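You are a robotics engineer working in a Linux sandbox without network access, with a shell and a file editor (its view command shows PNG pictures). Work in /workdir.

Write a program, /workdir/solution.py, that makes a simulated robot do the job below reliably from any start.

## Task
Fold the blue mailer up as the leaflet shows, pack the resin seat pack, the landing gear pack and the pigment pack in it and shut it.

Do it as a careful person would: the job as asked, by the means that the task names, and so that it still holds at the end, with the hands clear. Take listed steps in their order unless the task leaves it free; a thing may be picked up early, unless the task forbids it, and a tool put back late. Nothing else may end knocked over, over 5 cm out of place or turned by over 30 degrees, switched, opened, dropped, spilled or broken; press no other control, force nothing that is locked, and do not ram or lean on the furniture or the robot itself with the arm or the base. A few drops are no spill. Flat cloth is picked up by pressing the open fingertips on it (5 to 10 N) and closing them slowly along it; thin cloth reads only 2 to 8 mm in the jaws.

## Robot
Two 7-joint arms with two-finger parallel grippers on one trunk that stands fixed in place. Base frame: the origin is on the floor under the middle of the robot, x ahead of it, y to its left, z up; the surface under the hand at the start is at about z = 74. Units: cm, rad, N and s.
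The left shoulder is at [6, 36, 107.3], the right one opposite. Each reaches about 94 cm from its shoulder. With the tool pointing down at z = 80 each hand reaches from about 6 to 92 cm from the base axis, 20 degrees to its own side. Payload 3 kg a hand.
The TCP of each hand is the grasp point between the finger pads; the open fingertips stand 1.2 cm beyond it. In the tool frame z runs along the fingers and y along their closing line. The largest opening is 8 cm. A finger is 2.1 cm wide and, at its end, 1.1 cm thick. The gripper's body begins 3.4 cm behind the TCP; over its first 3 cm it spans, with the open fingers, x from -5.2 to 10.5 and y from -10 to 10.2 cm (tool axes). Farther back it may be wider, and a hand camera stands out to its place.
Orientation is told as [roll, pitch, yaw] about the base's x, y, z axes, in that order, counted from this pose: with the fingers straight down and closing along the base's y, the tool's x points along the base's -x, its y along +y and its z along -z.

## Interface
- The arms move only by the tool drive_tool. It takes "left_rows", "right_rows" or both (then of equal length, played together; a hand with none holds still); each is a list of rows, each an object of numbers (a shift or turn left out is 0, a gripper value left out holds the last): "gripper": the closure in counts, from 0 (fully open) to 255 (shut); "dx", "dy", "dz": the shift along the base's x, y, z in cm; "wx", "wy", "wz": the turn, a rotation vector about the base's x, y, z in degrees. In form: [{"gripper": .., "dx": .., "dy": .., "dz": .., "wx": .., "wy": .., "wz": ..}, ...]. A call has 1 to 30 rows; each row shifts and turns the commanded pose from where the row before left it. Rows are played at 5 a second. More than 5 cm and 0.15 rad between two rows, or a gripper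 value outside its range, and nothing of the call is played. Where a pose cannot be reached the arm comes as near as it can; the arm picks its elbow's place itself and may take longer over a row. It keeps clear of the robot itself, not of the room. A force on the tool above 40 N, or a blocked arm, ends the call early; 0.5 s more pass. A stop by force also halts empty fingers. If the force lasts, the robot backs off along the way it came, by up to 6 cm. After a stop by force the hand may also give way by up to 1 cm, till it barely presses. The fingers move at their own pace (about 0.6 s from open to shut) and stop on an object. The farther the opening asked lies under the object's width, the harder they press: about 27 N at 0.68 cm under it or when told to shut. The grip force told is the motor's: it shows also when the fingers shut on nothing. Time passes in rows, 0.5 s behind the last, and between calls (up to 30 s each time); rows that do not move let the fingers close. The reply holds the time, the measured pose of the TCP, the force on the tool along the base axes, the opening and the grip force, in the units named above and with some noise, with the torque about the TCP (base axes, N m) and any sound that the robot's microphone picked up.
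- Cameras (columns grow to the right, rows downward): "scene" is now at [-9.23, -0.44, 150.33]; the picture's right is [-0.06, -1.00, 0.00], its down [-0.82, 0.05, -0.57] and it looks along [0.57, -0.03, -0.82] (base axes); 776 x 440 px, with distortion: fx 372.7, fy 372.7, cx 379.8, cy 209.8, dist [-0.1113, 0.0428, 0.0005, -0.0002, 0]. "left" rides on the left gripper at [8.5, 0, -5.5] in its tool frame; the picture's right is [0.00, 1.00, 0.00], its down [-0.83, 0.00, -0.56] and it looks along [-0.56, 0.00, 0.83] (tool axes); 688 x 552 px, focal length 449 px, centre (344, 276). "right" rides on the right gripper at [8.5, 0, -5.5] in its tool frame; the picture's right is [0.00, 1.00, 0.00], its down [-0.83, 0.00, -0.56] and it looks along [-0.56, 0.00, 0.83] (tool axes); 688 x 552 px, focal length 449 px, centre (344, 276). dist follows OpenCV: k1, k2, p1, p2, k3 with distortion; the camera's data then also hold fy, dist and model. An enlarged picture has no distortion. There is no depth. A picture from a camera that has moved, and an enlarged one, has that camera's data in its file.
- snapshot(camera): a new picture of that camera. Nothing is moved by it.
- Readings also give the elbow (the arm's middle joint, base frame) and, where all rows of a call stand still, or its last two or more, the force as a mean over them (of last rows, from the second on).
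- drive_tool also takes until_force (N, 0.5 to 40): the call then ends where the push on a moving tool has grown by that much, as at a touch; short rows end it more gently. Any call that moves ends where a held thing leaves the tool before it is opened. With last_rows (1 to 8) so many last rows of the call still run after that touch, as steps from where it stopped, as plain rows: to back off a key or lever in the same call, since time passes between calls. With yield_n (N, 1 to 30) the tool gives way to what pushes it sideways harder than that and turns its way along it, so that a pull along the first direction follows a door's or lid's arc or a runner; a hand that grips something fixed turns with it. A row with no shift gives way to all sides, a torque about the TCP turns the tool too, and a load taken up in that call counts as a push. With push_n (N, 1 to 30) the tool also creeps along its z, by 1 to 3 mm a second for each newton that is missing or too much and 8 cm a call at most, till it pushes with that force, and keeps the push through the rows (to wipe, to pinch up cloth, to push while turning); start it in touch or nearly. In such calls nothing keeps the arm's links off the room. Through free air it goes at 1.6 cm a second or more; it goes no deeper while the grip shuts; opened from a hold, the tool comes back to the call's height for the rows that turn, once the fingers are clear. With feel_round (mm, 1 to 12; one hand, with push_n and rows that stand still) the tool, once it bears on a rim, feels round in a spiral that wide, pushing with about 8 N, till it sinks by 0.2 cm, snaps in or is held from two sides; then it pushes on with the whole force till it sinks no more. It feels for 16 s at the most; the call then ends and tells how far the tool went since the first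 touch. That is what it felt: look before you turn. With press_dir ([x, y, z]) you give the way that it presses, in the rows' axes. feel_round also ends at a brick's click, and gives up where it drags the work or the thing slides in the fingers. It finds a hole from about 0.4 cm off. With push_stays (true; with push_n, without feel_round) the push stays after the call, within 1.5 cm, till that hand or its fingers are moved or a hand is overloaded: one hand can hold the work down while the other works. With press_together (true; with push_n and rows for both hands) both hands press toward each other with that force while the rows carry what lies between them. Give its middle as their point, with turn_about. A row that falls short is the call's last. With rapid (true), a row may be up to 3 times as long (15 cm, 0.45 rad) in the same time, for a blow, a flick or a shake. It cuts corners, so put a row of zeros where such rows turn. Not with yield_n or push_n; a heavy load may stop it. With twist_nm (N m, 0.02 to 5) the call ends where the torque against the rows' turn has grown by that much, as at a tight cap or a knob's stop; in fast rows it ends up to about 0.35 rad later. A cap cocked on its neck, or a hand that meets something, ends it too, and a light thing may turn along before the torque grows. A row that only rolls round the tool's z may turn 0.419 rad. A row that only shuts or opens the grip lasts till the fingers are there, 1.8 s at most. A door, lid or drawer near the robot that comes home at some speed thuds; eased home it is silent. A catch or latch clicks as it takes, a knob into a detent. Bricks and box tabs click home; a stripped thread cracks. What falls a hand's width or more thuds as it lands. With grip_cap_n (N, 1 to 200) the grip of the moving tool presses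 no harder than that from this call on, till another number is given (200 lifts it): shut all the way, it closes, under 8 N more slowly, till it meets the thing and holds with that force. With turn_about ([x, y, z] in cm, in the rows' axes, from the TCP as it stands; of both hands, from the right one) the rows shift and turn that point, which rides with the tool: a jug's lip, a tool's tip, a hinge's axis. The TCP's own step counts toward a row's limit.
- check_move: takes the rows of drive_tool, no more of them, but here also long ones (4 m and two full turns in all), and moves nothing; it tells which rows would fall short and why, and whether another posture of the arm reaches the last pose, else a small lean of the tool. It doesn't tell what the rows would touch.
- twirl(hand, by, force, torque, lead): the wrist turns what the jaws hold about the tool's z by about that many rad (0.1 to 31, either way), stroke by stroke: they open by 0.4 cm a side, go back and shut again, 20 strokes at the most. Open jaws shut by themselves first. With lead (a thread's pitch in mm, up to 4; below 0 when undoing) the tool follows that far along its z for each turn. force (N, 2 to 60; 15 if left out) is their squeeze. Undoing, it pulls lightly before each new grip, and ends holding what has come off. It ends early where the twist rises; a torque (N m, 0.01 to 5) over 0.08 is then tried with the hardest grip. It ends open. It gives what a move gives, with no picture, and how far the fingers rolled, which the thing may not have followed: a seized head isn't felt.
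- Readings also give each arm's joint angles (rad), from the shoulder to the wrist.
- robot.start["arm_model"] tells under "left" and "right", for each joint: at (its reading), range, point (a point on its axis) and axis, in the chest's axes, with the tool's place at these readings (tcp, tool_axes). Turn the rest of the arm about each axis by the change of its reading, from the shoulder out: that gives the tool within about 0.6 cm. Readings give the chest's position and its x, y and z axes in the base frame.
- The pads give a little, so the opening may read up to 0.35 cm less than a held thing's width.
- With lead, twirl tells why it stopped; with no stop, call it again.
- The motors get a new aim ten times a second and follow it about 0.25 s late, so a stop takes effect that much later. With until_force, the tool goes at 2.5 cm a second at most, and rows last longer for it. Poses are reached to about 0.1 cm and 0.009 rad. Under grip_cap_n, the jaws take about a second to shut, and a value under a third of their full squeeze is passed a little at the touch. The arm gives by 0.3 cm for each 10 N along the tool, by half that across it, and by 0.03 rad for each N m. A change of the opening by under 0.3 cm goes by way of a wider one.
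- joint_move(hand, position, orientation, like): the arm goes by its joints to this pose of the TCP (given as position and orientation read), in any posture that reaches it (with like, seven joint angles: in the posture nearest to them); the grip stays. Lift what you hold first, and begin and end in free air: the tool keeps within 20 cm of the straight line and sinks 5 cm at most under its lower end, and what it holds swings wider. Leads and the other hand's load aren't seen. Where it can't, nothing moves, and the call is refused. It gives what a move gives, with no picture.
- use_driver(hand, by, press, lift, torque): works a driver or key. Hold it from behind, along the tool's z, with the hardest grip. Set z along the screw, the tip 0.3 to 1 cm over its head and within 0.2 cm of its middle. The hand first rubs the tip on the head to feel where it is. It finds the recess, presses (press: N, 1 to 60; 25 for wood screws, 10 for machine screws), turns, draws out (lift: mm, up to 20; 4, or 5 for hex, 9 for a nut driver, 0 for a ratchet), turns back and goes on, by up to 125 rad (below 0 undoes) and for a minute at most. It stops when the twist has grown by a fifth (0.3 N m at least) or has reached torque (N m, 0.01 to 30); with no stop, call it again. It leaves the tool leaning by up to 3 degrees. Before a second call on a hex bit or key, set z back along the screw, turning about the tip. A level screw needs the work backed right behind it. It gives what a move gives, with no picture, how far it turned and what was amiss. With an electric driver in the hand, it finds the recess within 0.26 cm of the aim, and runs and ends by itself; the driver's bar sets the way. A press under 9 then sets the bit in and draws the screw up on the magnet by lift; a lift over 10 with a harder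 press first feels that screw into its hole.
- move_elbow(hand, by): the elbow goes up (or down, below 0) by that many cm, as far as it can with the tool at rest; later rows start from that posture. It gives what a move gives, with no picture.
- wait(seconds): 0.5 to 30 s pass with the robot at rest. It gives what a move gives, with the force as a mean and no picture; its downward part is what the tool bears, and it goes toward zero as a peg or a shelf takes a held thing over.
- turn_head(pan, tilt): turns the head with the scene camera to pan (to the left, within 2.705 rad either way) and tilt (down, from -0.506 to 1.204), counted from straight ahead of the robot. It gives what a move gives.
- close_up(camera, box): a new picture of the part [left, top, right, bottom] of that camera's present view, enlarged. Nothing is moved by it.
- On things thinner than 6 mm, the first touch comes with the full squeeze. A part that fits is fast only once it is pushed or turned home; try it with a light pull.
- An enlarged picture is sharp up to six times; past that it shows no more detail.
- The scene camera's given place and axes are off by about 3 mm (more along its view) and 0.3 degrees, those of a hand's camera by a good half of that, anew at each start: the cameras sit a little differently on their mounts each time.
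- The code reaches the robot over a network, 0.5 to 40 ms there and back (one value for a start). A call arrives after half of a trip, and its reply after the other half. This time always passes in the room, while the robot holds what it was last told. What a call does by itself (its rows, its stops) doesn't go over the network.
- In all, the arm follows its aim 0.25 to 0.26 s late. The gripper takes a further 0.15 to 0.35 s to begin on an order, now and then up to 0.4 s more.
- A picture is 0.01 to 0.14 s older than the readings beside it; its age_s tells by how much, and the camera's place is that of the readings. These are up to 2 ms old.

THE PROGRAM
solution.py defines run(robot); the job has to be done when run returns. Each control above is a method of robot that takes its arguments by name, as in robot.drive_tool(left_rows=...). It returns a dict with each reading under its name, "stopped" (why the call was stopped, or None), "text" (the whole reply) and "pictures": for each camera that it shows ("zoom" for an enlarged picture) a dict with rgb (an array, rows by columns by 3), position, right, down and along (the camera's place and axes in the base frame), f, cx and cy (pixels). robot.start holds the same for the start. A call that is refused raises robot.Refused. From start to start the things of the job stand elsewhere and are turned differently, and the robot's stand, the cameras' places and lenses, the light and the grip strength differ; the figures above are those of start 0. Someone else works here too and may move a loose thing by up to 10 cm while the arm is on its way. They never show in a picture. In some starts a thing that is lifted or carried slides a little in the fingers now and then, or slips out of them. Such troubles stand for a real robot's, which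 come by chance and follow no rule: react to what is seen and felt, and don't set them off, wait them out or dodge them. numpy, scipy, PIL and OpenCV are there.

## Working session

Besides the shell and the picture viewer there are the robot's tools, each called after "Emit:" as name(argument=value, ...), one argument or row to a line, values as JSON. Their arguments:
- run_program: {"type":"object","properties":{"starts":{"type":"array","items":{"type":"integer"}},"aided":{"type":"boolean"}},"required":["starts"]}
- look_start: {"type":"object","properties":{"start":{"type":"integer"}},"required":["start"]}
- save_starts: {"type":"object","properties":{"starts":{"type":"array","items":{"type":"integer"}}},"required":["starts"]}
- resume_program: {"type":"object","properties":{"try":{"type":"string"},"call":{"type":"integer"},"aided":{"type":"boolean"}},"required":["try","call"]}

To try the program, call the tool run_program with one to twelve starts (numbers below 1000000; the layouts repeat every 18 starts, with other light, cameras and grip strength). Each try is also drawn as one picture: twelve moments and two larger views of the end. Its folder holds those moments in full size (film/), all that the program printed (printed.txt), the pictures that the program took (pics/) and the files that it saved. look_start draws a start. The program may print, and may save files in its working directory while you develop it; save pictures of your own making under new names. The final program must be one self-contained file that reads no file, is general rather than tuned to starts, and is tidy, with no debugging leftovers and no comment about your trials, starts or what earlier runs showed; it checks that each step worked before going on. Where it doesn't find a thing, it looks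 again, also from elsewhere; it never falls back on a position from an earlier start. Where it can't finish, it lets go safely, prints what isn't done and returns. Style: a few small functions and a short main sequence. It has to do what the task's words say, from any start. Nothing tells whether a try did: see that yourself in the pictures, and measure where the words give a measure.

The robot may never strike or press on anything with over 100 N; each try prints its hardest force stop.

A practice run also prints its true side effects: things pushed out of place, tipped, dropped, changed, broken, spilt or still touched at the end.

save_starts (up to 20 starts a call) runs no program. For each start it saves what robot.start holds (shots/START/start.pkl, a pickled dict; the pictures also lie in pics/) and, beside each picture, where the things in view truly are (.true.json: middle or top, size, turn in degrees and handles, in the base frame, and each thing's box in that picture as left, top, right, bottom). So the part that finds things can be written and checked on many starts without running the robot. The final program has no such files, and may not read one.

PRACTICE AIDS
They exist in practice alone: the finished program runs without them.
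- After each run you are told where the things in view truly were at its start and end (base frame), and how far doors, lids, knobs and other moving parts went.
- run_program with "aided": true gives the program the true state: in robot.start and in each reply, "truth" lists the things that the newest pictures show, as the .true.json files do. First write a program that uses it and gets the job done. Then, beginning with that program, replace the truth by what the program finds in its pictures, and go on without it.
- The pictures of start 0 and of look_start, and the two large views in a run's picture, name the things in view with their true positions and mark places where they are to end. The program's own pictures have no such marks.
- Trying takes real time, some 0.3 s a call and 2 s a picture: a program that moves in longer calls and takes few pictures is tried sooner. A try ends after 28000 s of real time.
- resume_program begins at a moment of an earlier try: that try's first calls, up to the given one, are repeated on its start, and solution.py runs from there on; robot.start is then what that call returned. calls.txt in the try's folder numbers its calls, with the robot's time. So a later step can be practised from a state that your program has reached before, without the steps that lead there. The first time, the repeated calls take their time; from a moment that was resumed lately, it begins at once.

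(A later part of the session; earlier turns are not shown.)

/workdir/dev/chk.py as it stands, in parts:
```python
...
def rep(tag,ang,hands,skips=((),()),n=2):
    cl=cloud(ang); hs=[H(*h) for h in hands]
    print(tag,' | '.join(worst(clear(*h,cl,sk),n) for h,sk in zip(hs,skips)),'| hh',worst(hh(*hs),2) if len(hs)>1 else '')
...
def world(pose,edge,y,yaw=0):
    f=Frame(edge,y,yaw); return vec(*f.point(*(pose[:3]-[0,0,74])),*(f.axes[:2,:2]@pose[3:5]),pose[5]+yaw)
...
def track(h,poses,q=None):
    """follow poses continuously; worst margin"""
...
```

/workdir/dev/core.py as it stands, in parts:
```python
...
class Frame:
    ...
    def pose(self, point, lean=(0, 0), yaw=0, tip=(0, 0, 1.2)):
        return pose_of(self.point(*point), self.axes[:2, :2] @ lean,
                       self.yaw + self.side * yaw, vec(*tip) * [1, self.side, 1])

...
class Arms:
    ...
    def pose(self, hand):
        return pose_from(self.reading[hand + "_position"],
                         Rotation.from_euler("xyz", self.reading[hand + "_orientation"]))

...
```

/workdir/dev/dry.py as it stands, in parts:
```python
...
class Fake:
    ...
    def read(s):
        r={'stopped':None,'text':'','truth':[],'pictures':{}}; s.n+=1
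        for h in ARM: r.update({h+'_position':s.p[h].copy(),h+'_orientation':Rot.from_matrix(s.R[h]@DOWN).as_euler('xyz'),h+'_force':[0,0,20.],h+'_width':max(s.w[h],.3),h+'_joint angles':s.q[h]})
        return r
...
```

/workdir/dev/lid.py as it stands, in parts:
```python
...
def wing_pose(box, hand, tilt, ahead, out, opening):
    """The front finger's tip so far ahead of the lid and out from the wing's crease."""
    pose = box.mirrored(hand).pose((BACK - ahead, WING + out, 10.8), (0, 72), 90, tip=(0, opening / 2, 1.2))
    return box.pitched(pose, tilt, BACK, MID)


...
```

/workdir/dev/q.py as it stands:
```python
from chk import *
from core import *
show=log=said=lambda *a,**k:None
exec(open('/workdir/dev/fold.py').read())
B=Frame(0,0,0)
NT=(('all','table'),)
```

```bash
cd /workdir
cat > /tmp/a.py <<'E'
import sys; sys.path.insert(0,'/workdir/dev')
from q import *
exec(open('/workdir/dev/lid.py').read())
st=dict(front=90,back=83,flap=103,wingL=101,**{k+s:90 for k in('fear','bear','outer','top','inner') for s in 'LR'})
for lean,z in ((-5,3),(-10,3),(-10,4),(-20,4)):
    p=B.pose((-3.2,9.45,z),(lean,0))
    rep('%s %s'%(lean,z),st,[(p,1),(wing_pose(B,'right',7,2.3,-2.6,4.2),4.2)],[[('f',k+'L') for k in('fear','bear','outer','top','inner')],()],3)
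    for psi in (0,7,14): print('  ',psi,track('left',[world(p,x,27,psi) for x in (46,49,52,58)]))
E
python3 /tmp/a.py
```

```text
-5 3 body/wingL 0.2 fp/front 0.5 fm/front 0.5 | body/wingR -3.4 body/lid 0.9 body/flap 1.5 | hh body/fm 5.5 body/fp 7.7
   0 0.20(j4,q6 -0.0) 0.29(j4,q6 0.0) 0.38(j4,q6 0.1) 0.57(j4,q6 0.2)
   7 0.17(j4,q6 -0.0) 0.26(j4,q6 0.0) 0.35(j4,q6 0.1) 0.53(j4,q6 0.2)
   14 0.15(j4,q6 -0.1) 0.23(j4,q6 -0.0) 0.32(j4,q6 0.0) 0.51(j4,q6 0.2)
-10 3 fm/front 0.2 fp/front 0.3 body/wingL 0.8 | body/wingR -3.4 body/lid 0.9 body/flap 1.5 | hh body/fm 6.0 body/fp 7.9
   0 0.16(j4,q6 -0.2) 0.25(j4,q6 -0.1) 0.34(j4,q6 -0.1) 0.52(j4,q6 0.0)
   7 0.16(j4,q6 -0.2) 0.25(j4,q6 -0.1) 0.34(j4,q6 -0.1) 0.52(j4,q6 0.0)
   14 0.26(j4,q6 -0.3) 0.33(j4,q6 -0.1) 0.38(j4,q6 -0.0) 0.52(j4,q6 0.1)
-10 4 fp/front 0.4 fm/front 0.4 body/wingL 0.6 | body/wingR -3.4 body/lid 0.9 body/flap 1.5 | hh body/fm 5.9 body/fp 8.0
   0 0.15(j4,q6 -0.1) 0.24(j4,q6 -0.1) 0.33(j4,q6 -0.0) 0.51(j4,q6 0.1)
   7 0.16(j4,q6 -0.2) 0.25(j4,q6 -0.1) 0.33(j4,q6 -0.0) 0.51(j4,q6 0.1)
   14 0.28(j4,q6 -0.2) 0.29(j4,q6 -0.1) 0.35(j4,q6 -0.0) 0.50(j4,q6 0.1)
-20 4 fm/front 0.0 fp/front 0.3 body/wingL 1.8 | body/wingR -3.4 body/lid 0.9 body/flap 1.5 | hh body/fm 6.5 body/fp 8.8
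   0 0.00(j7,q6 0.1) 0.27(j7,q6 0.2) 0.45(j7,q6 0.2) 0.66(j4,q6 0.2)
   7 !1 0.00(j7,q6 0.2) 0.19(j7,q6 0.3) 0.35(j7,q6 0.3) 0.56(j7,q6 0.4)
   14 !2 0.00(j7,q6 0.3) 0.15(j7,q6 0.4) 0.27(j7,q6 0.4) 0.44(j7,q6 0.5)
```

```bash
cd /workdir; ls; ls dev; ls runs | tail -5
```

```text
__pycache__
dev
pics
runs
sheet.py
shots
solution.py
start0
c1.py
c2.py
c3.py
c4.py
c5.py
c6.py
chk.py
core.py
dbg.py
dry.py
e1.py
e2.py
e3.py
e4.py
e5.py
e6.py
e7.py
fold.py
geo.py
kin.py
lib.py
lid.py
m1.py
m2.py
m3.py
m4.py
m5.py
m6.py
m7.py
m8.py
m9.py
mk.sh
q.py
s.py
states.py
t.py
top.py
view.py
071_start13
072_start13
073_start13
074_start13
075_start13
```

```bash
cd /workdir; cat dev/core.py; cat dev/dbg.py
```

```text
import numpy as np
import cv2
from scipy.spatial.transform import Rotation

TABLE = 74.0
SIDE = {"left": 1, "right": -1}
OTHER = {"left": "right", "right": "left"}
DOWN = np.diag([-1.0, 1.0, -1.0])


class Failed(Exception):
    """A step did not work."""


# ---------------------------------------------------------------- poses
# A pose is [x, y, z, lean toward x, lean toward y, yaw], in cm and degrees.

def vec(*values):
    return np.array(values, float)


def turn_z(degrees):
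    return Rotation.from_euler("z", degrees, degrees=True).as_matrix()


def axes(pose):
    lean = Rotation.from_rotvec([-pose[4], pose[3], 0], degrees=True).as_matrix()
    return lean @ turn_z(pose[5]) @ DOWN


def pose_of(point, lean=(0, 0), yaw=0, tip=(0, 0, 1.2)):
    """The pose that puts the tool's point `tip` at `point`."""
    pose = vec(*point, *lean, yaw)
    pose[:3] -= axes(pose) @ tip
    return pose


def pose_from(position, turn):
    up = turn.apply([0, 0, 1])
    lean = up[:2] / np.sinc(np.arccos(min(up[2], 1)) / np.pi)
    spin = Rotation.from_rotvec([lean[1], -lean[0], 0]) * turn
    return vec(*position, *np.degrees(lean), spin.as_rotvec(degrees=True)[2])


def closure(opening):
    return float(np.clip(255 * (1 - opening / 8), 0, 255))


class Frame:
    """A level frame on the table; with side -1 it is mirrored left to right."""

    def __init__(self, x, y, yaw, side=1):
        self.origin, self.yaw, self.side = vec(x, y, TABLE), yaw, side
        self.axes = turn_z(yaw) @ np.diag([1, side, 1])

    def mirrored(self, hand):
        return Frame(*self.origin[:2], self.yaw, SIDE[hand])

    def point(self, *local):
        return self.origin + self.axes @ local

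    def local(self, point):
        return (point - self.origin) @ self.axes

    def pose(self, point, lean=(0, 0), yaw=0, tip=(0, 0, 1.2)):
        return pose_of(self.point(*point), self.axes[:2, :2] @ lean,
                       self.yaw + self.side * yaw, vec(*tip) * [1, self.side, 1])

    def turned(self, pose, degrees, pivot):
        """The pose turned by a rotation vector about a point, both in this frame."""
        turn = self.axes @ Rotation.from_rotvec(degrees, degrees=True).as_matrix() @ self.axes.T
        pivot = self.point(*pivot)
        return pose_from(pivot + turn @ (pose[:3] - pivot), Rotation.from_matrix(turn @ axes(pose) @ DOWN))

    def pitched(self, pose, degrees, x, z):
        """The pose turned about the frame's cross line through (x, z), its top toward +x."""
        return self.turned(pose, (0, degrees, 0), (x, 0, z))


def raised(pose, height):
    return pose + [0, 0, height, 0, 0, 0]


# ---------------------------------------------------------------- arms

class Arms:
    """Drives the hands through absolute poses and keeps the latest readings."""

    def __init__(self, robot):
        self.robot, self.reading = robot, robot.start
        self.aim = {hand: self.pose(hand) for hand in SIDE}

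    def call(self, name, **arguments):
        reply = getattr(self.robot, name)(**arguments)
        if "left_position" in reply:
            self.reading = reply
        return reply

    def pose(self, hand):
        return pose_from(self.reading[hand + "_position"],
                         Rotation.from_euler("xyz", self.reading[hand + "_orientation"]))

    def force(self, hand):
        return vec(*self.reading[hand + "_force"])

    def width(self, hand):
        return self.reading[hand + "_width"]

    def move(self, paths, step=4.0, opening=None, still=0, touch=False, **options):
        """Play a list of poses (or one pose) for each hand; tells whether the move was stopped."""
        paths = {hand: np.vstack([self.aim[hand], path]) for hand, path in paths.items()}
        legs = np.abs([np.diff(path, axis=0) for path in paths.values()])
        turns = np.linalg.norm(legs[..., 3:5], axis=2) + legs[..., 5]
        sizes = np.maximum(np.linalg.norm(legs[..., :3], axis=2) / step, turns / min(8.4, 5 * step)).max(axis=0)
        times = np.concatenate([[0]] + [leg + np.arange(1, count + 1) / count for leg, count
                                        in enumerate(np.maximum(1, np.ceil(sizes - 1e-6)))])
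        if sizes[-1] * step > 1.5 < step:
            times = np.insert(times, -1, times[-1] - vec(0.4, 0.1) * (times[-1] - times[-2]))
        times = np.append(times, [times[-1]] * still)
        dense = {hand: np.column_stack([np.interp(times, np.arange(len(path)), column) for column in path.T])
                 for hand, path in paths.items()}
        widths = [None] * len(times)
        if opening is not None:
            widths = np.interp(times, np.linspace(0, times[-1], np.size(opening)), np.ravel(opening))
        for first in range(0, len(times) - 1, 30):
            parts = {hand: poses[first:first + 31] for hand, poses in dense.items()}
            rows = {hand + "_rows": self.rows(poses, widths[first:]) for hand, poses in parts.items()}
            stopped = self.call("drive_tool", **rows, **options)["stopped"]
            self.aim.update({hand: poses[-1] for hand, poses in parts.items()})
            if stopped:
                resting = {hand: self.aim[hand] for hand in SIDE if hand not in paths}
                self.aim = {hand: self.pose(hand) for hand in SIDE}
                if not touch:
                    raise Failed("a move was stopped: " + stopped)
                if resting:
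                    self.move(resting, step=0.3)
                return True
        for hand in paths:
            miss = self.pose(hand) - self.aim[hand]
            if np.linalg.norm(miss[:3]) > 1.6 or np.linalg.norm(miss[3:]) > 7:
                self.aim[hand] = self.pose(hand)
                raise Failed("the %s hand fell short of its pose %s" % (hand, miss.round(1)))
        return False

    @staticmethod
    def rows(poses, openings):
        rows = []
        for before, after, opening in zip(poses, poses[1:], openings[1:]):
            turn = Rotation.from_matrix(axes(after) @ axes(before).T).as_rotvec(degrees=True)
            rows.append(dict(zip(("dx", "dy", "dz", "wx", "wy", "wz"), map(float, [*(after - before)[:3], *turn]))))
            if opening is not None:
                rows[-1]["gripper"] = closure(opening)
        return rows

    def go(self, hand, *poses, **options):
        return self.move({hand: np.array(poses)}, **options)

    def grip(self, hand, opening, **options):
        self.go(hand, self.aim[hand], opening=opening, **options)

    def rise(self, hand, height):
        if self.aim[hand][2] < TABLE + height:
            self.go(hand, raised(self.aim[hand], TABLE + height - self.aim[hand][2]))

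    def fly(self, hand, *poses, height=14, opening=None):
        """Go to the first pose by way of free air above it, then on through the others."""
        level = max(TABLE + height, poses[0][2], self.aim[hand][2])
        self.go(hand, *(raised(pose, level - pose[2]) for pose in (self.aim[hand], poses[0])), *poses, opening=opening)

    def park(self, hand):
        """Take the hand out of the way and unwind its arm to the posture that it began in."""
        self.rise(hand, 26)
        x, y, z, *_, yaw = self.aim[hand]
        self.go(hand, vec(max(x, 48), y + 8 * SIDE[hand], z, 0, 0, yaw / 2))
        self.call("joint_move", hand=hand, position=[48, 52 if hand == "left" else -20, TABLE + 28],
                  orientation=[0, 0, 0], like=list(self.robot.start[hand + "_joint angles"]))
        self.aim[hand] = self.pose(hand)

    def bear(self, hand, newtons):
        """From near a touch, press down with about this force and keep it."""
        self.go(hand, self.aim[hand], still=2)
        for _ in range(14):
            force = self.force(hand)[2]
            if abs(newtons - force) < 0.12 * newtons + 0.7:
                return
            drop, step = (np.clip(0.033 * (newtons - force), -0.5, 0.5), 0.25) if force > 1.5 else (0.25, 0.09)
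            self.go(hand, raised(self.aim[hand], -drop), step=step, still=2, touch=True)
        raise Failed("the %s hand found nothing to bear on" % hand)

    def wait(self, seconds):
        self.call("wait", seconds=seconds)




LOG = open('log.txt', 'w')
np.set_printoptions(precision=2, suppress=True, linewidth=200)
TRUTH = {}; QUIET = [False]
NCALL = [0]
_call = Arms.call
def _counted(self, name, **k):
    NCALL[0] += 1
    r = _call(self, name, **k)
    for t in r.get('truth') or []: TRUTH[t['name']] = t
    if r.get('heard'): log('HEARD', r['heard'])
    return r
Arms.call = _counted
def log(*a): print(NCALL[0], *a, file=LOG, flush=True)
SHORT = {'front wall':'F','back wall':'B','lid':'lid','outer wall':'o','wall top':'t','inner wall':'i','front ear':'fe','back ear':'be','lid wing':'w','tuck flap':'flap'}
def angles(names=None):
    out = []
    for k, t in TRUTH.items():
        if 'now' in t and (names is None or k in names) and abs(t['now']) > 1.5 and not -14 < t['now'] < -10:
            k = k.replace('blue mailer ', ''); s = ''
            for p in ('left ', 'right '):
                if k.startswith(p): s = p[0].upper(); k = k[len(p):]
            out.append('%s%s=%d' % (s, SHORT.get(k, k), round(t['now'])))
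    return ' '.join(sorted(o for o in out if not (QUIET[0] and o[:2] in ('Lb','Lf','Li','Lo','Rb','Rf','Ri','Ro') and 84 < float(o.split('=')[1]) < 98)))
def show(arms, tag, cam='scene'):
    r = arms.call('snapshot', camera=cam); m = TRUTH.get('blue mailer')
    seen = [t['name'] for t in r.get('truth') or []]
    if 'blue mailer back wall' not in seen:
        for c in ('right', 'left'):
            seen += [t['name'] for t in arms.call('snapshot', camera=c).get('truth') or []]
            if 'blue mailer back wall' in seen: break
    log(tag, '|', angles(seen), '|', *((m['centre'], m['yaw'], m['tilt']) if 'blue mailer' in seen else ()), 'FL', arms.force('left').round(0), 'FR', arms.force('right').round(0), 'w %.2f %.2f' % (arms.width('left'), arms.width('right')), *tight(arms))
def true_box(arms):
    arms.call('snapshot', camera='scene'); m = TRUTH['blue mailer']
    t = TRUTH.get('blue mailer front wall')
    yaw = (m['yaw'] + 90 + 90) % 180 - 90
    return Frame(*m['centre'][:2], yaw)
def guarded(fn, robot):
    arms = Arms(robot)
    try: fn(arms)
    except Failed as e:
        log('FAILED', e); log([l for l in arms.reading['text'].split('\n') if not l.startswith(('left_','right_','time','chest','head','truth'))][:4], arms.reading['left_joint angles'], arms.reading['right_joint angles'], arms.pose('left'), arms.pose('right'), arms.force('left'), arms.force('right'))
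def run(robot): guarded(main, robot)
def said(arms):
    t = [l for l in arms.reading['text'].split('\n') if not l.startswith(('left','right','time','chest','head','truth','stops so'))]
    if t: log(t)
def tight(arms):
    lo, hi = np.array([-2.86, -1.73, -2.86, 0.1, -2.86, -0.58, -3.65]), np.array([2.86, 1.73, 2.86, 3.04, 2.86, 3.12, 2.08]); out = []
    for h in SIDE:
        q = np.array(arms.reading[h + '_joint angles']); lo, hi = np.array(arms.robot.start['arm_model'][h]['range']).T; m = np.minimum(q - lo, hi - q)
        if m.min() < .25: out.append('%s j%d %.2f' % (h[0].upper(), m.argmin() + 1, m.min()))
    if arms.reading['right_elbow'][1] < -42: out.append('Relbow %.0f' % arms.reading['right_elbow'][1])
    return out
EDGE = 39.3; DRY = False; BOX = [None]
def sync(arms, hand):
    arms.go(hand, arms.aim[hand], still=2); arms.aim[hand] = arms.pose(hand)
```

```bash
cd /workdir; cat dev/fold.py; cat dev/lid.py; cat dev/m9.py; cat dev/t.py
```

```text
# ---------------------------------------------------------------- folding
# The box's frame lies under the middle of its base: x runs toward the lid, y to the left.

BACK, END, MID = 5.15, 9.8, 0.15        # the creases round the base, and half the card's thickness


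def span(first, last, step=10):
    return np.linspace(first, last, 2 + int(abs(last - first) / step))


def polar(degrees, along, across=0.0):
    """The point that lies `along` a panel turned by so many degrees, and `across` behind it."""
    c, s = np.cos(np.radians(degrees)), np.sin(np.radians(degrees))
    return along * c + across * s, along * s - across * c


def wall_grip(box, hand, angle, y=6.8):
    pose = box.mirrored(hand).pose((-BACK, y, 2.6), lean=(0, 22), yaw=-90)
    return box.pitched(pose, angle - 90, -BACK, MID)


def wall_hold(box, hand, angle):
    """The grip on the front wall that leaves the most room for the other hand."""
    pose = box.mirrored(hand).pose((-BACK, 5.7, 4.4), lean=(0, 41), yaw=-90)
    return box.pitched(pose, angle - 90, -BACK, MID)


def hold_front(arms, box, hand, angle):
    arms.fly(hand, wall_hold(box, hand, angle), opening=4)
    arms.grip(hand, 0, grip_cap_n=200)
    arms.bear(hand, 15)


def let_go(arms, hand, opening=4, height=14):
    arms.grip(hand, opening, touch=True)
    arms.rise(hand, height)


def fold_front_wall(arms, box):
    def under(angle):
        reach, depth = np.interp(angle, [55, 60, 150], [5.8, 5.0, 4.4]), np.interp(angle, [0, 25, 55, 60], [2.4, 1.4, 0.7, 0])
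        x, z = polar(angle, reach, MID)
        lean = np.interp(angle, [90, 130, 160], [-35, -30, -25]), np.interp(angle, [0, 50, 130], [0, -10, -24])
        return box.pose((-BACK - x, np.interp(angle, [30, 95, 135], [-4, -6, -7.8]), MID + z), lean, 90, tip=(0, 4, 1.2 - depth))

    low = raised(under(0), -1)
    arms.fly("right", low - [2.5, 0, 0, 0, 0, 0], opening=8, height=9)
    arms.go("right", low, step=1)
    arms.fly("left", box.pose((0.5, 3.5, 1.0), lean=(20, 17)), opening=0, height=16)
    arms.bear("left", 29); show(arms, 'held')
    arms.go("right", *map(under, span(0, 148, 5)), step=1)
    press_on(arms, "right", map(under, range(152, 166, 4)), 10); show(arms, 'front over')
    arms.go("right", *map(under, span(148, 60)), step=1); show(arms, 'front back')
    arms.go("left", arms.aim["left"] + [1, 1, 1.5, 0, 0, 0], arms.aim["left"] + [3, 12, 4, 0, 0, 0])
    arms.park("left")
    arms.park("right")


def fold_front_ear(arms, box, hand):
    def behind(angle):
        y, x = polar(angle, 3.3, 1.2)
        pose = box.mirrored(hand).pose((x - BACK, 9.45 + y, 2.6), (0, 22), -90, tip=(0, 3.05, 1.2))
        return box.pitched(pose, -6, -BACK, MID)

    arms.fly(hand, behind(-45), opening=5, height=9)
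    arms.go(hand, *map(behind, span(-45, 150, 15)), step=1.2); show(arms, 'ear150')
    arms.go(hand, wall_grip(box, hand, 84), step=1)
    arms.grip(hand, 0)
    arms.wait(4); show(arms, 'ear pinched')


def raise_lid(arms, box):
    """Rock the blank over the table's edge, slip a finger under the flap and lift."""
    def under(angle, y=6.8):
        x, z = polar(angle, 17.6)
        return box.pose((BACK + x, y, MID + z), (9, 37), 66, tip=(0.9, 0, 1.2))

    arms.fly("right", box.pose((-6.1, -3, 0.9), yaw=90), opening=6.6)
    arms.bear("right", 26)
    held = arms.aim["right"]
    arms.fly("left", under(8, 11), opening=0); show(arms, 'held')
    arms.go("right", box.pitched(raised(held, 0.65), -14, -6, 0), step=1); show(arms, 'rocked')
    arms.go("left", under(8), step=1.5); show(arms, 'under')
    arms.go("right", held, step=1); show(arms, 'down')
    arms.go("left", *map(under, span(8, 90)), step=2); arms.wait(6); show(arms, 'lid up')
    arms.go("left", *map(under, span(90, 33)), under(33, 14), step=2); show(arms, 'lid rest')
    arms.rise("left", 24)
    arms.rise("right", 6)


def press_on(arms, hand, path, seconds):
    """Follow the poses till the card pushes back hard, stay, and tell how many were taken."""
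    for count, pose in enumerate(path, 1):
        arms.go(hand, pose, step=0.4, still=3, touch=True); log(count, arms.force(hand))
        if np.linalg.norm(arms.force(hand)) > 12:
            break
    arms.wait(seconds)
    return count


def hold_side(arms, box, hand):
    arms.fly(hand, box.mirrored(hand).pose((0, 19.3, 1.6), (0, 18), -90), opening=6.4, height=10)
    arms.bear(hand, 28)


def fold_back_wall(arms, box):
    def behind(angle, reach=19.0):
        reach, depth = (20.85, 2) if angle < 80 else (reach, 0)
        x, z = polar(angle, reach, MID)
        return box.pose((BACK + x, 0, MID + z), (np.interp(angle, [60, 120], [0, 22]), 6), tip=(0.9, 0, 1.2 - depth))

    arms.fly("left", behind(35) + [2, 0, 0, 0, 0, 0], opening=0, height=22); show(arms, 'behind')
    arms.go("left", *map(behind, span(35, 132)), step=2); show(arms, 'back132')
    arms.go("left", behind(132, 4.8), step=2); show(arms, 'slid')
    press_on(arms, "left", [behind(angle, 4.8) for angle in range(138, 164, 4)], 15); show(arms, 'pressed')
    arms.go("left", *[behind(angle, 4.8) for angle in span(135, 112)], behind(112, 19), *map(behind, span(112, 70)), step=1.5); show(arms, 'back rest')
    arms.rise("left", 24)
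    arms.go("left", box.pose((9, 26, 23)))


def back_ear_pose(box, hand, angle, opening):
    """The outer finger behind the ear; the hand swings round the lid's wing as the ear turns."""
    keys = [-15, 20, 50, 80, 100, 125, 170]
    y, x = polar(angle, np.interp(angle, [-15, 100, 140], [4.2, 3.9, 3.6]), np.interp(angle, [-15, 20, 170], [2.5, 1.3, 1.0]))
    lean = np.interp(angle, [-15, 80], [-1, -12]), np.interp(angle, keys, [61, 58, 55, 51, 36, 22, 15])
    yaw = np.interp(angle, keys, [-52, -46, -40, -34, -15, -3, 0])
    give = np.interp(angle, [110, 170], [0, 1.6 if hand == "left" else 0.2])
    point = BACK - x + give, 9.45 + y, np.interp(angle, [80, 140], [3.7, 3.1])
    return box.mirrored(hand).pose(point, lean, yaw, tip=(0, opening / 2 + 0.55, 1.2))


def fold_back_ear(arms, box, hand):
    angles = span(-15, 170, 15)
    openings = np.interp(angles, [110, 170], [8, 1])
    path = [back_ear_pose(box, hand, *step) for step in zip(angles, openings)]
    aside = path[0] + [0.5, 6 * SIDE[hand], 2.5, 0, 0, 0]
    arms.fly(hand, raised(aside, 4), opening=8)
    arms.go(hand, aside, path[0], step=1.2); show(arms, 'be start')
    arms.go(hand, *path[1:], step=1.2, opening=openings); show(arms, 'be170')
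    arms.wait(8)
    arms.go(hand, *path[-2:5:-1], step=1.5, opening=openings[:5:-1])
    arms.go(hand, path[6] + [-1, 7 * SIDE[hand], 3, 0, 0, 0]); show(arms, 'be out')


def stand_lid(arms, box, hand):
    """Push the lid from behind till the back wall stands upright."""
    def behind(angle, y=6.8):
        x, z = polar(angle, 18, 1.25)
        return box.mirrored(hand).pose((BACK + x, y, MID + z), (0, 40), 70)

    arms.fly(hand, behind(52, 16), opening=0, height=22)
    arms.go(hand, *map(behind, span(52, 96)), step=2.5); show(arms, 'lid pushed')
    arms.go(hand, behind(80), behind(80, 16), step=2); show(arms, 'lid stands')


def raise_side(arms, box, hand):
    side, holder = box.mirrored(hand), OTHER[hand]

    def under(angle):
        reach, depth = (12.0, 1.6) if angle < 46 else (10.4, 0)
        y, z = polar(angle, reach, MID)
        return side.pose((-2.8, END + y, MID + z), (0, 44), 90, tip=(0.9, 0, 1.2 - depth))

    held = arms.aim[holder]
    eased = raised(held, 0.5)
    arms.fly(hand, under(14) + [0, 4.5 * SIDE[hand], 0, 0, 0, 0], height=6, opening=0)
    arms.go(holder, eased, side.turned(eased, (8, 0, 0), (0, -22 if hand == "left" else -12, 0)), step=1.5); show(arms, 'lifted')
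    arms.go(hand, under(14), step=1.5)
    arms.go(holder, eased, held, step=0.8); show(arms, 'down')
    arms.go(hand, *map(under, span(14, 87)), step=1.2); show(arms, 'side87')
    arms.go(hand, straddle(side, 10.3, 10.2, 0, 20, 1.1), step=1.5); show(arms, 'turned')


def straddle(side, y, z, opening, lean, back=0):
    return side.pose((-0.9, y, z), (0, lean), tip=(0, -opening / 2 - back, 1.2))


def roll_side(arms, box, hand):
    side = box.mirrored(hand)
    over = [straddle(side, 9.7 + y, 6.15 + z, 4.4, 18, 1.1) for y, z in (polar(angle, 4.1) for angle in (110, 135, 160))]
    down = [straddle(side, y, z, 4.4, lean) for y, z, lean in ((6.5, 6.2, 15), (6.5, 4.5, 6), (6.5, 3, 0), (6.6, 1.8, 0))]
    arms.go(hand, straddle(side, 10.3, 10.2, 4.4, 20, 1.1), step=0.5, opening=(0, 4.4), touch=True)
    arms.go(hand, *over, *down, step=0.7); show(arms, 'rolled')
    arms.go(hand, side.pose((-0.9, 9.4, 1.9)), step=0.15, opening=(4.4, 1), touch=True, grip_cap_n=200)
    arms.grip(hand, 0, still=3, touch=True); show(arms, 'pinch')
    arms.grip(hand, 0, still=3, touch=True, grip_cap_n=7)
    arms.bear(hand, 22); show(arms, 'borne')
    let_go(arms, hand, 3); show(arms, 'shut')


# ---------------------------------------------------------------- the lid

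LID_HINGE, LID_TOP, FLAP, WING, PALM = 5.95, 15.85, 5.15, 8.7, (0, 0, -3.74)


def flap_pose(box, tilt, ahead, up, lean=0, tip=(0, 0, 1.2)):
    pose = box.pitched(box.pose((BACK - ahead, 4, LID_TOP + up), yaw=-90, tip=tip), -lean, BACK, LID_TOP)
    return box.pitched(pose, tilt, BACK, MID)


def fold_flap(arms, box, tilt):
    """Start the flap's crease between the fingers, buckle it under the palm and pinch it against the lid."""
    def palm(*place):
        return flap_pose(box, tilt, *place, tip=PALM)

    def tips(*place):
        return flap_pose(box, tilt, *place)

    arms.fly("left", palm(0, FLAP + 6), palm(0, FLAP + 0.3), opening=5, height=28); show(arms, 'over flap')
    arms.grip("left", 0, grip_cap_n=200)
    arms.go("left", *(palm(0, FLAP, lean) for lean in span(0, 32)), step=1); show(arms, 'flap bent')
    arms.grip("left", 8, touch=True); show(arms, 'opened')
    arms.go("left", palm(2.4, 4.0), palm(2.4, 0.7), palm(2.4, 0.7, 28), step=0.8); show(arms, 'palm leant')
    arms.go("left", palm(2.4, 0.7), palm(2.4, 9), step=2); show(arms, 'flap half')
    arms.go("left", tips(1.2, 3.8), opening=5)
    arms.go("left", tips(1.0, 0), step=0.7); show(arms, 'flap 90')
    arms.go("left", tips(0.6, -3), step=0.7); show(arms, 'flap 130')
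    arms.go("left", tips(0.3, -3.3), step=0.1, opening=(5, 1), touch=True)
    arms.grip("left", 0, touch=True); arms.wait(8); show(arms, 'flap pinched')
    arms.grip("left", 5, touch=True)
    arms.go("left", tips(1.5, 1), tips(1.5, 6), step=1.5); show(arms, 'flap free')


def wing_pose(box, hand, tilt, ahead, out, opening):
    """The front finger's tip so far ahead of the lid and out from the wing's crease."""
    pose = box.mirrored(hand).pose((BACK - ahead, WING + out, 10.8), (0, 72), 90, tip=(0, opening / 2, 1.2))
    return box.pitched(pose, tilt, BACK, MID)


def fold_wing(arms, box, hand, tilt):
    """Push the wing round with shut fingers, then pinch it against the lid."""
    def at(*place):
        return wing_pose(box, hand, tilt, *place)

    arms.fly(hand, at(-3.2, 8, 0), at(-3.2, 3.2, 0), opening=0, height=26); show(arms, 'behind wing')
    arms.go(hand, at(0.5, 3.4, 0), at(2.6, 2.2, 0), at(3.4, 0.3, 0), step=1); show(arms, 'wing 90')
    arms.go(hand, at(3.4, 0.3, 5), step=0.4, opening=(0, 5), touch=True)
    arms.go(hand, at(3.0, -2.8, 5), step=1); show(arms, 'wing 135')
    arms.go(hand, at(0.8, -3.1, 1), step=0.15, opening=(5, 1), touch=True)
    arms.grip(hand, 0, touch=True); arms.wait(3); show(arms, 'wing pinched')
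    arms.grip(hand, 5, touch=True)
    arms.go(hand, at(3.4, -1, 5), at(3.4, 5, 5), step=1.5); show(arms, 'wing free')
def pull(arms, box, goal):
    def at(f, h, x, z): return f.mirrored(h).pose((x, 19, z), tip=(.9, 0, 1.2))
    arms.move({h: [at(box, h, 5.6, 12), at(box, h, 5.6, 1)] for h in SIDE}, opening=0)
    z = {}
    for h in SIDE:
        arms.go(h, at(box, h, 5.6, 0.4), step=.3); arms.bear(h, 3); z[h] = arms.aim[h][2] - 1.2 - TABLE
    arms.move({h: at(goal, h, 4.7, z[h]) for h in SIDE}, step=.6)
    arms.move({h: [at(goal, h, 5.5, 1), at(goal, h, 5.5, 14)] for h in SIDE}); show(arms, 'pulled')
def main(arms):
    edge = EDGE
    box = true_box(arms)
    pull(arms, box, Frame(edge + 6.0, box.origin[1], 0))
    raise_lid(arms, true_box(arms))
    fold_front_wall(arms, true_box(arms))
    box = true_box(arms)
    arms.fly('right', wall_grip(box, 'right', 84, 6), opening=5); arms.grip('right', 0)
    new = BOX[0] = Frame(max(49, edge + 8), 27, 14)
    arms.go('right', raised(wall_grip(box, 'right', 80, 6), .7), raised(wall_grip(new, 'right', 80, 6), .7), wall_grip(new, 'right', 84, 6), step=1.5)
    let_go(arms, 'right'); show(arms, 'carried')
    box = true_box(arms)
    hold_side(arms, box, 'right')
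    fold_back_wall(arms, box)
    box = true_box(arms)
    fold_back_ear(arms, box, 'left')
    arms.rise('right', 10)
    box = true_box(arms)
    hold_front(arms, box, 'right', 86)
    fold_front_ear(arms, box, 'left')
    let_go(arms, 'left', 5); show(arms, 'ears')
    arms.go("left", box.pose((0, 26, 20)))
    stand_lid(arms, box, 'left'); show(arms, 'ready')
    box = true_box(arms)
    raise_side(arms, box, 'left')
    arms.go('right', box.pitched(arms.aim['right'], 4, -BACK, MID), step=1)
    roll_side(arms, box, 'left')
    let_go(arms, 'right')
    arms.go('right', box.pose((-4, -24, 16), (0, -20), 45))
    box = true_box(arms)
    arms.go('left', box.pose((-6, 18, 16), (0, 20), -45))
    hold_front(arms, box, 'left', 90)
    box = true_box(arms)
    fold_back_ear(arms, box, 'right')
    fold_front_ear(arms, box, 'right')
    let_go(arms, 'right', 5); show(arms, 'ears')
    box = true_box(arms)
    raise_side(arms, box, 'right')
    roll_side(arms, box, 'right')
    let_go(arms, 'left'); show(arms, 'formed')
def main(arms):
    QUIET[0] = True
    box = true_box(arms)
    arms.go('left', box.pose((-6, 14, 24), yaw=-90))
    arms.go('right', box.pose((-6, -18, 16), (0, -20), 45))
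    hold_front(arms, box, 'right', 90)
    fold_flap(arms, box, 7)
    box = true_box(arms)
    arms.go('left', box.pose((4, 18, 26), (0, 20), 0))
    fold_wing(arms, box, 'left', 7)
    let_go(arms, 'right'); arms.go('right', box.pose((-2, -22, 22), (0, -30), 0))
    arms.go('left', box.pose((-4, 22, 18), (0, 40), 0))
    hold_front(arms, box, 'left', 90)
    fold_wing(arms, box, 'right', 7)
    let_go(arms, 'left'); show(arms, 'lid ready')
```

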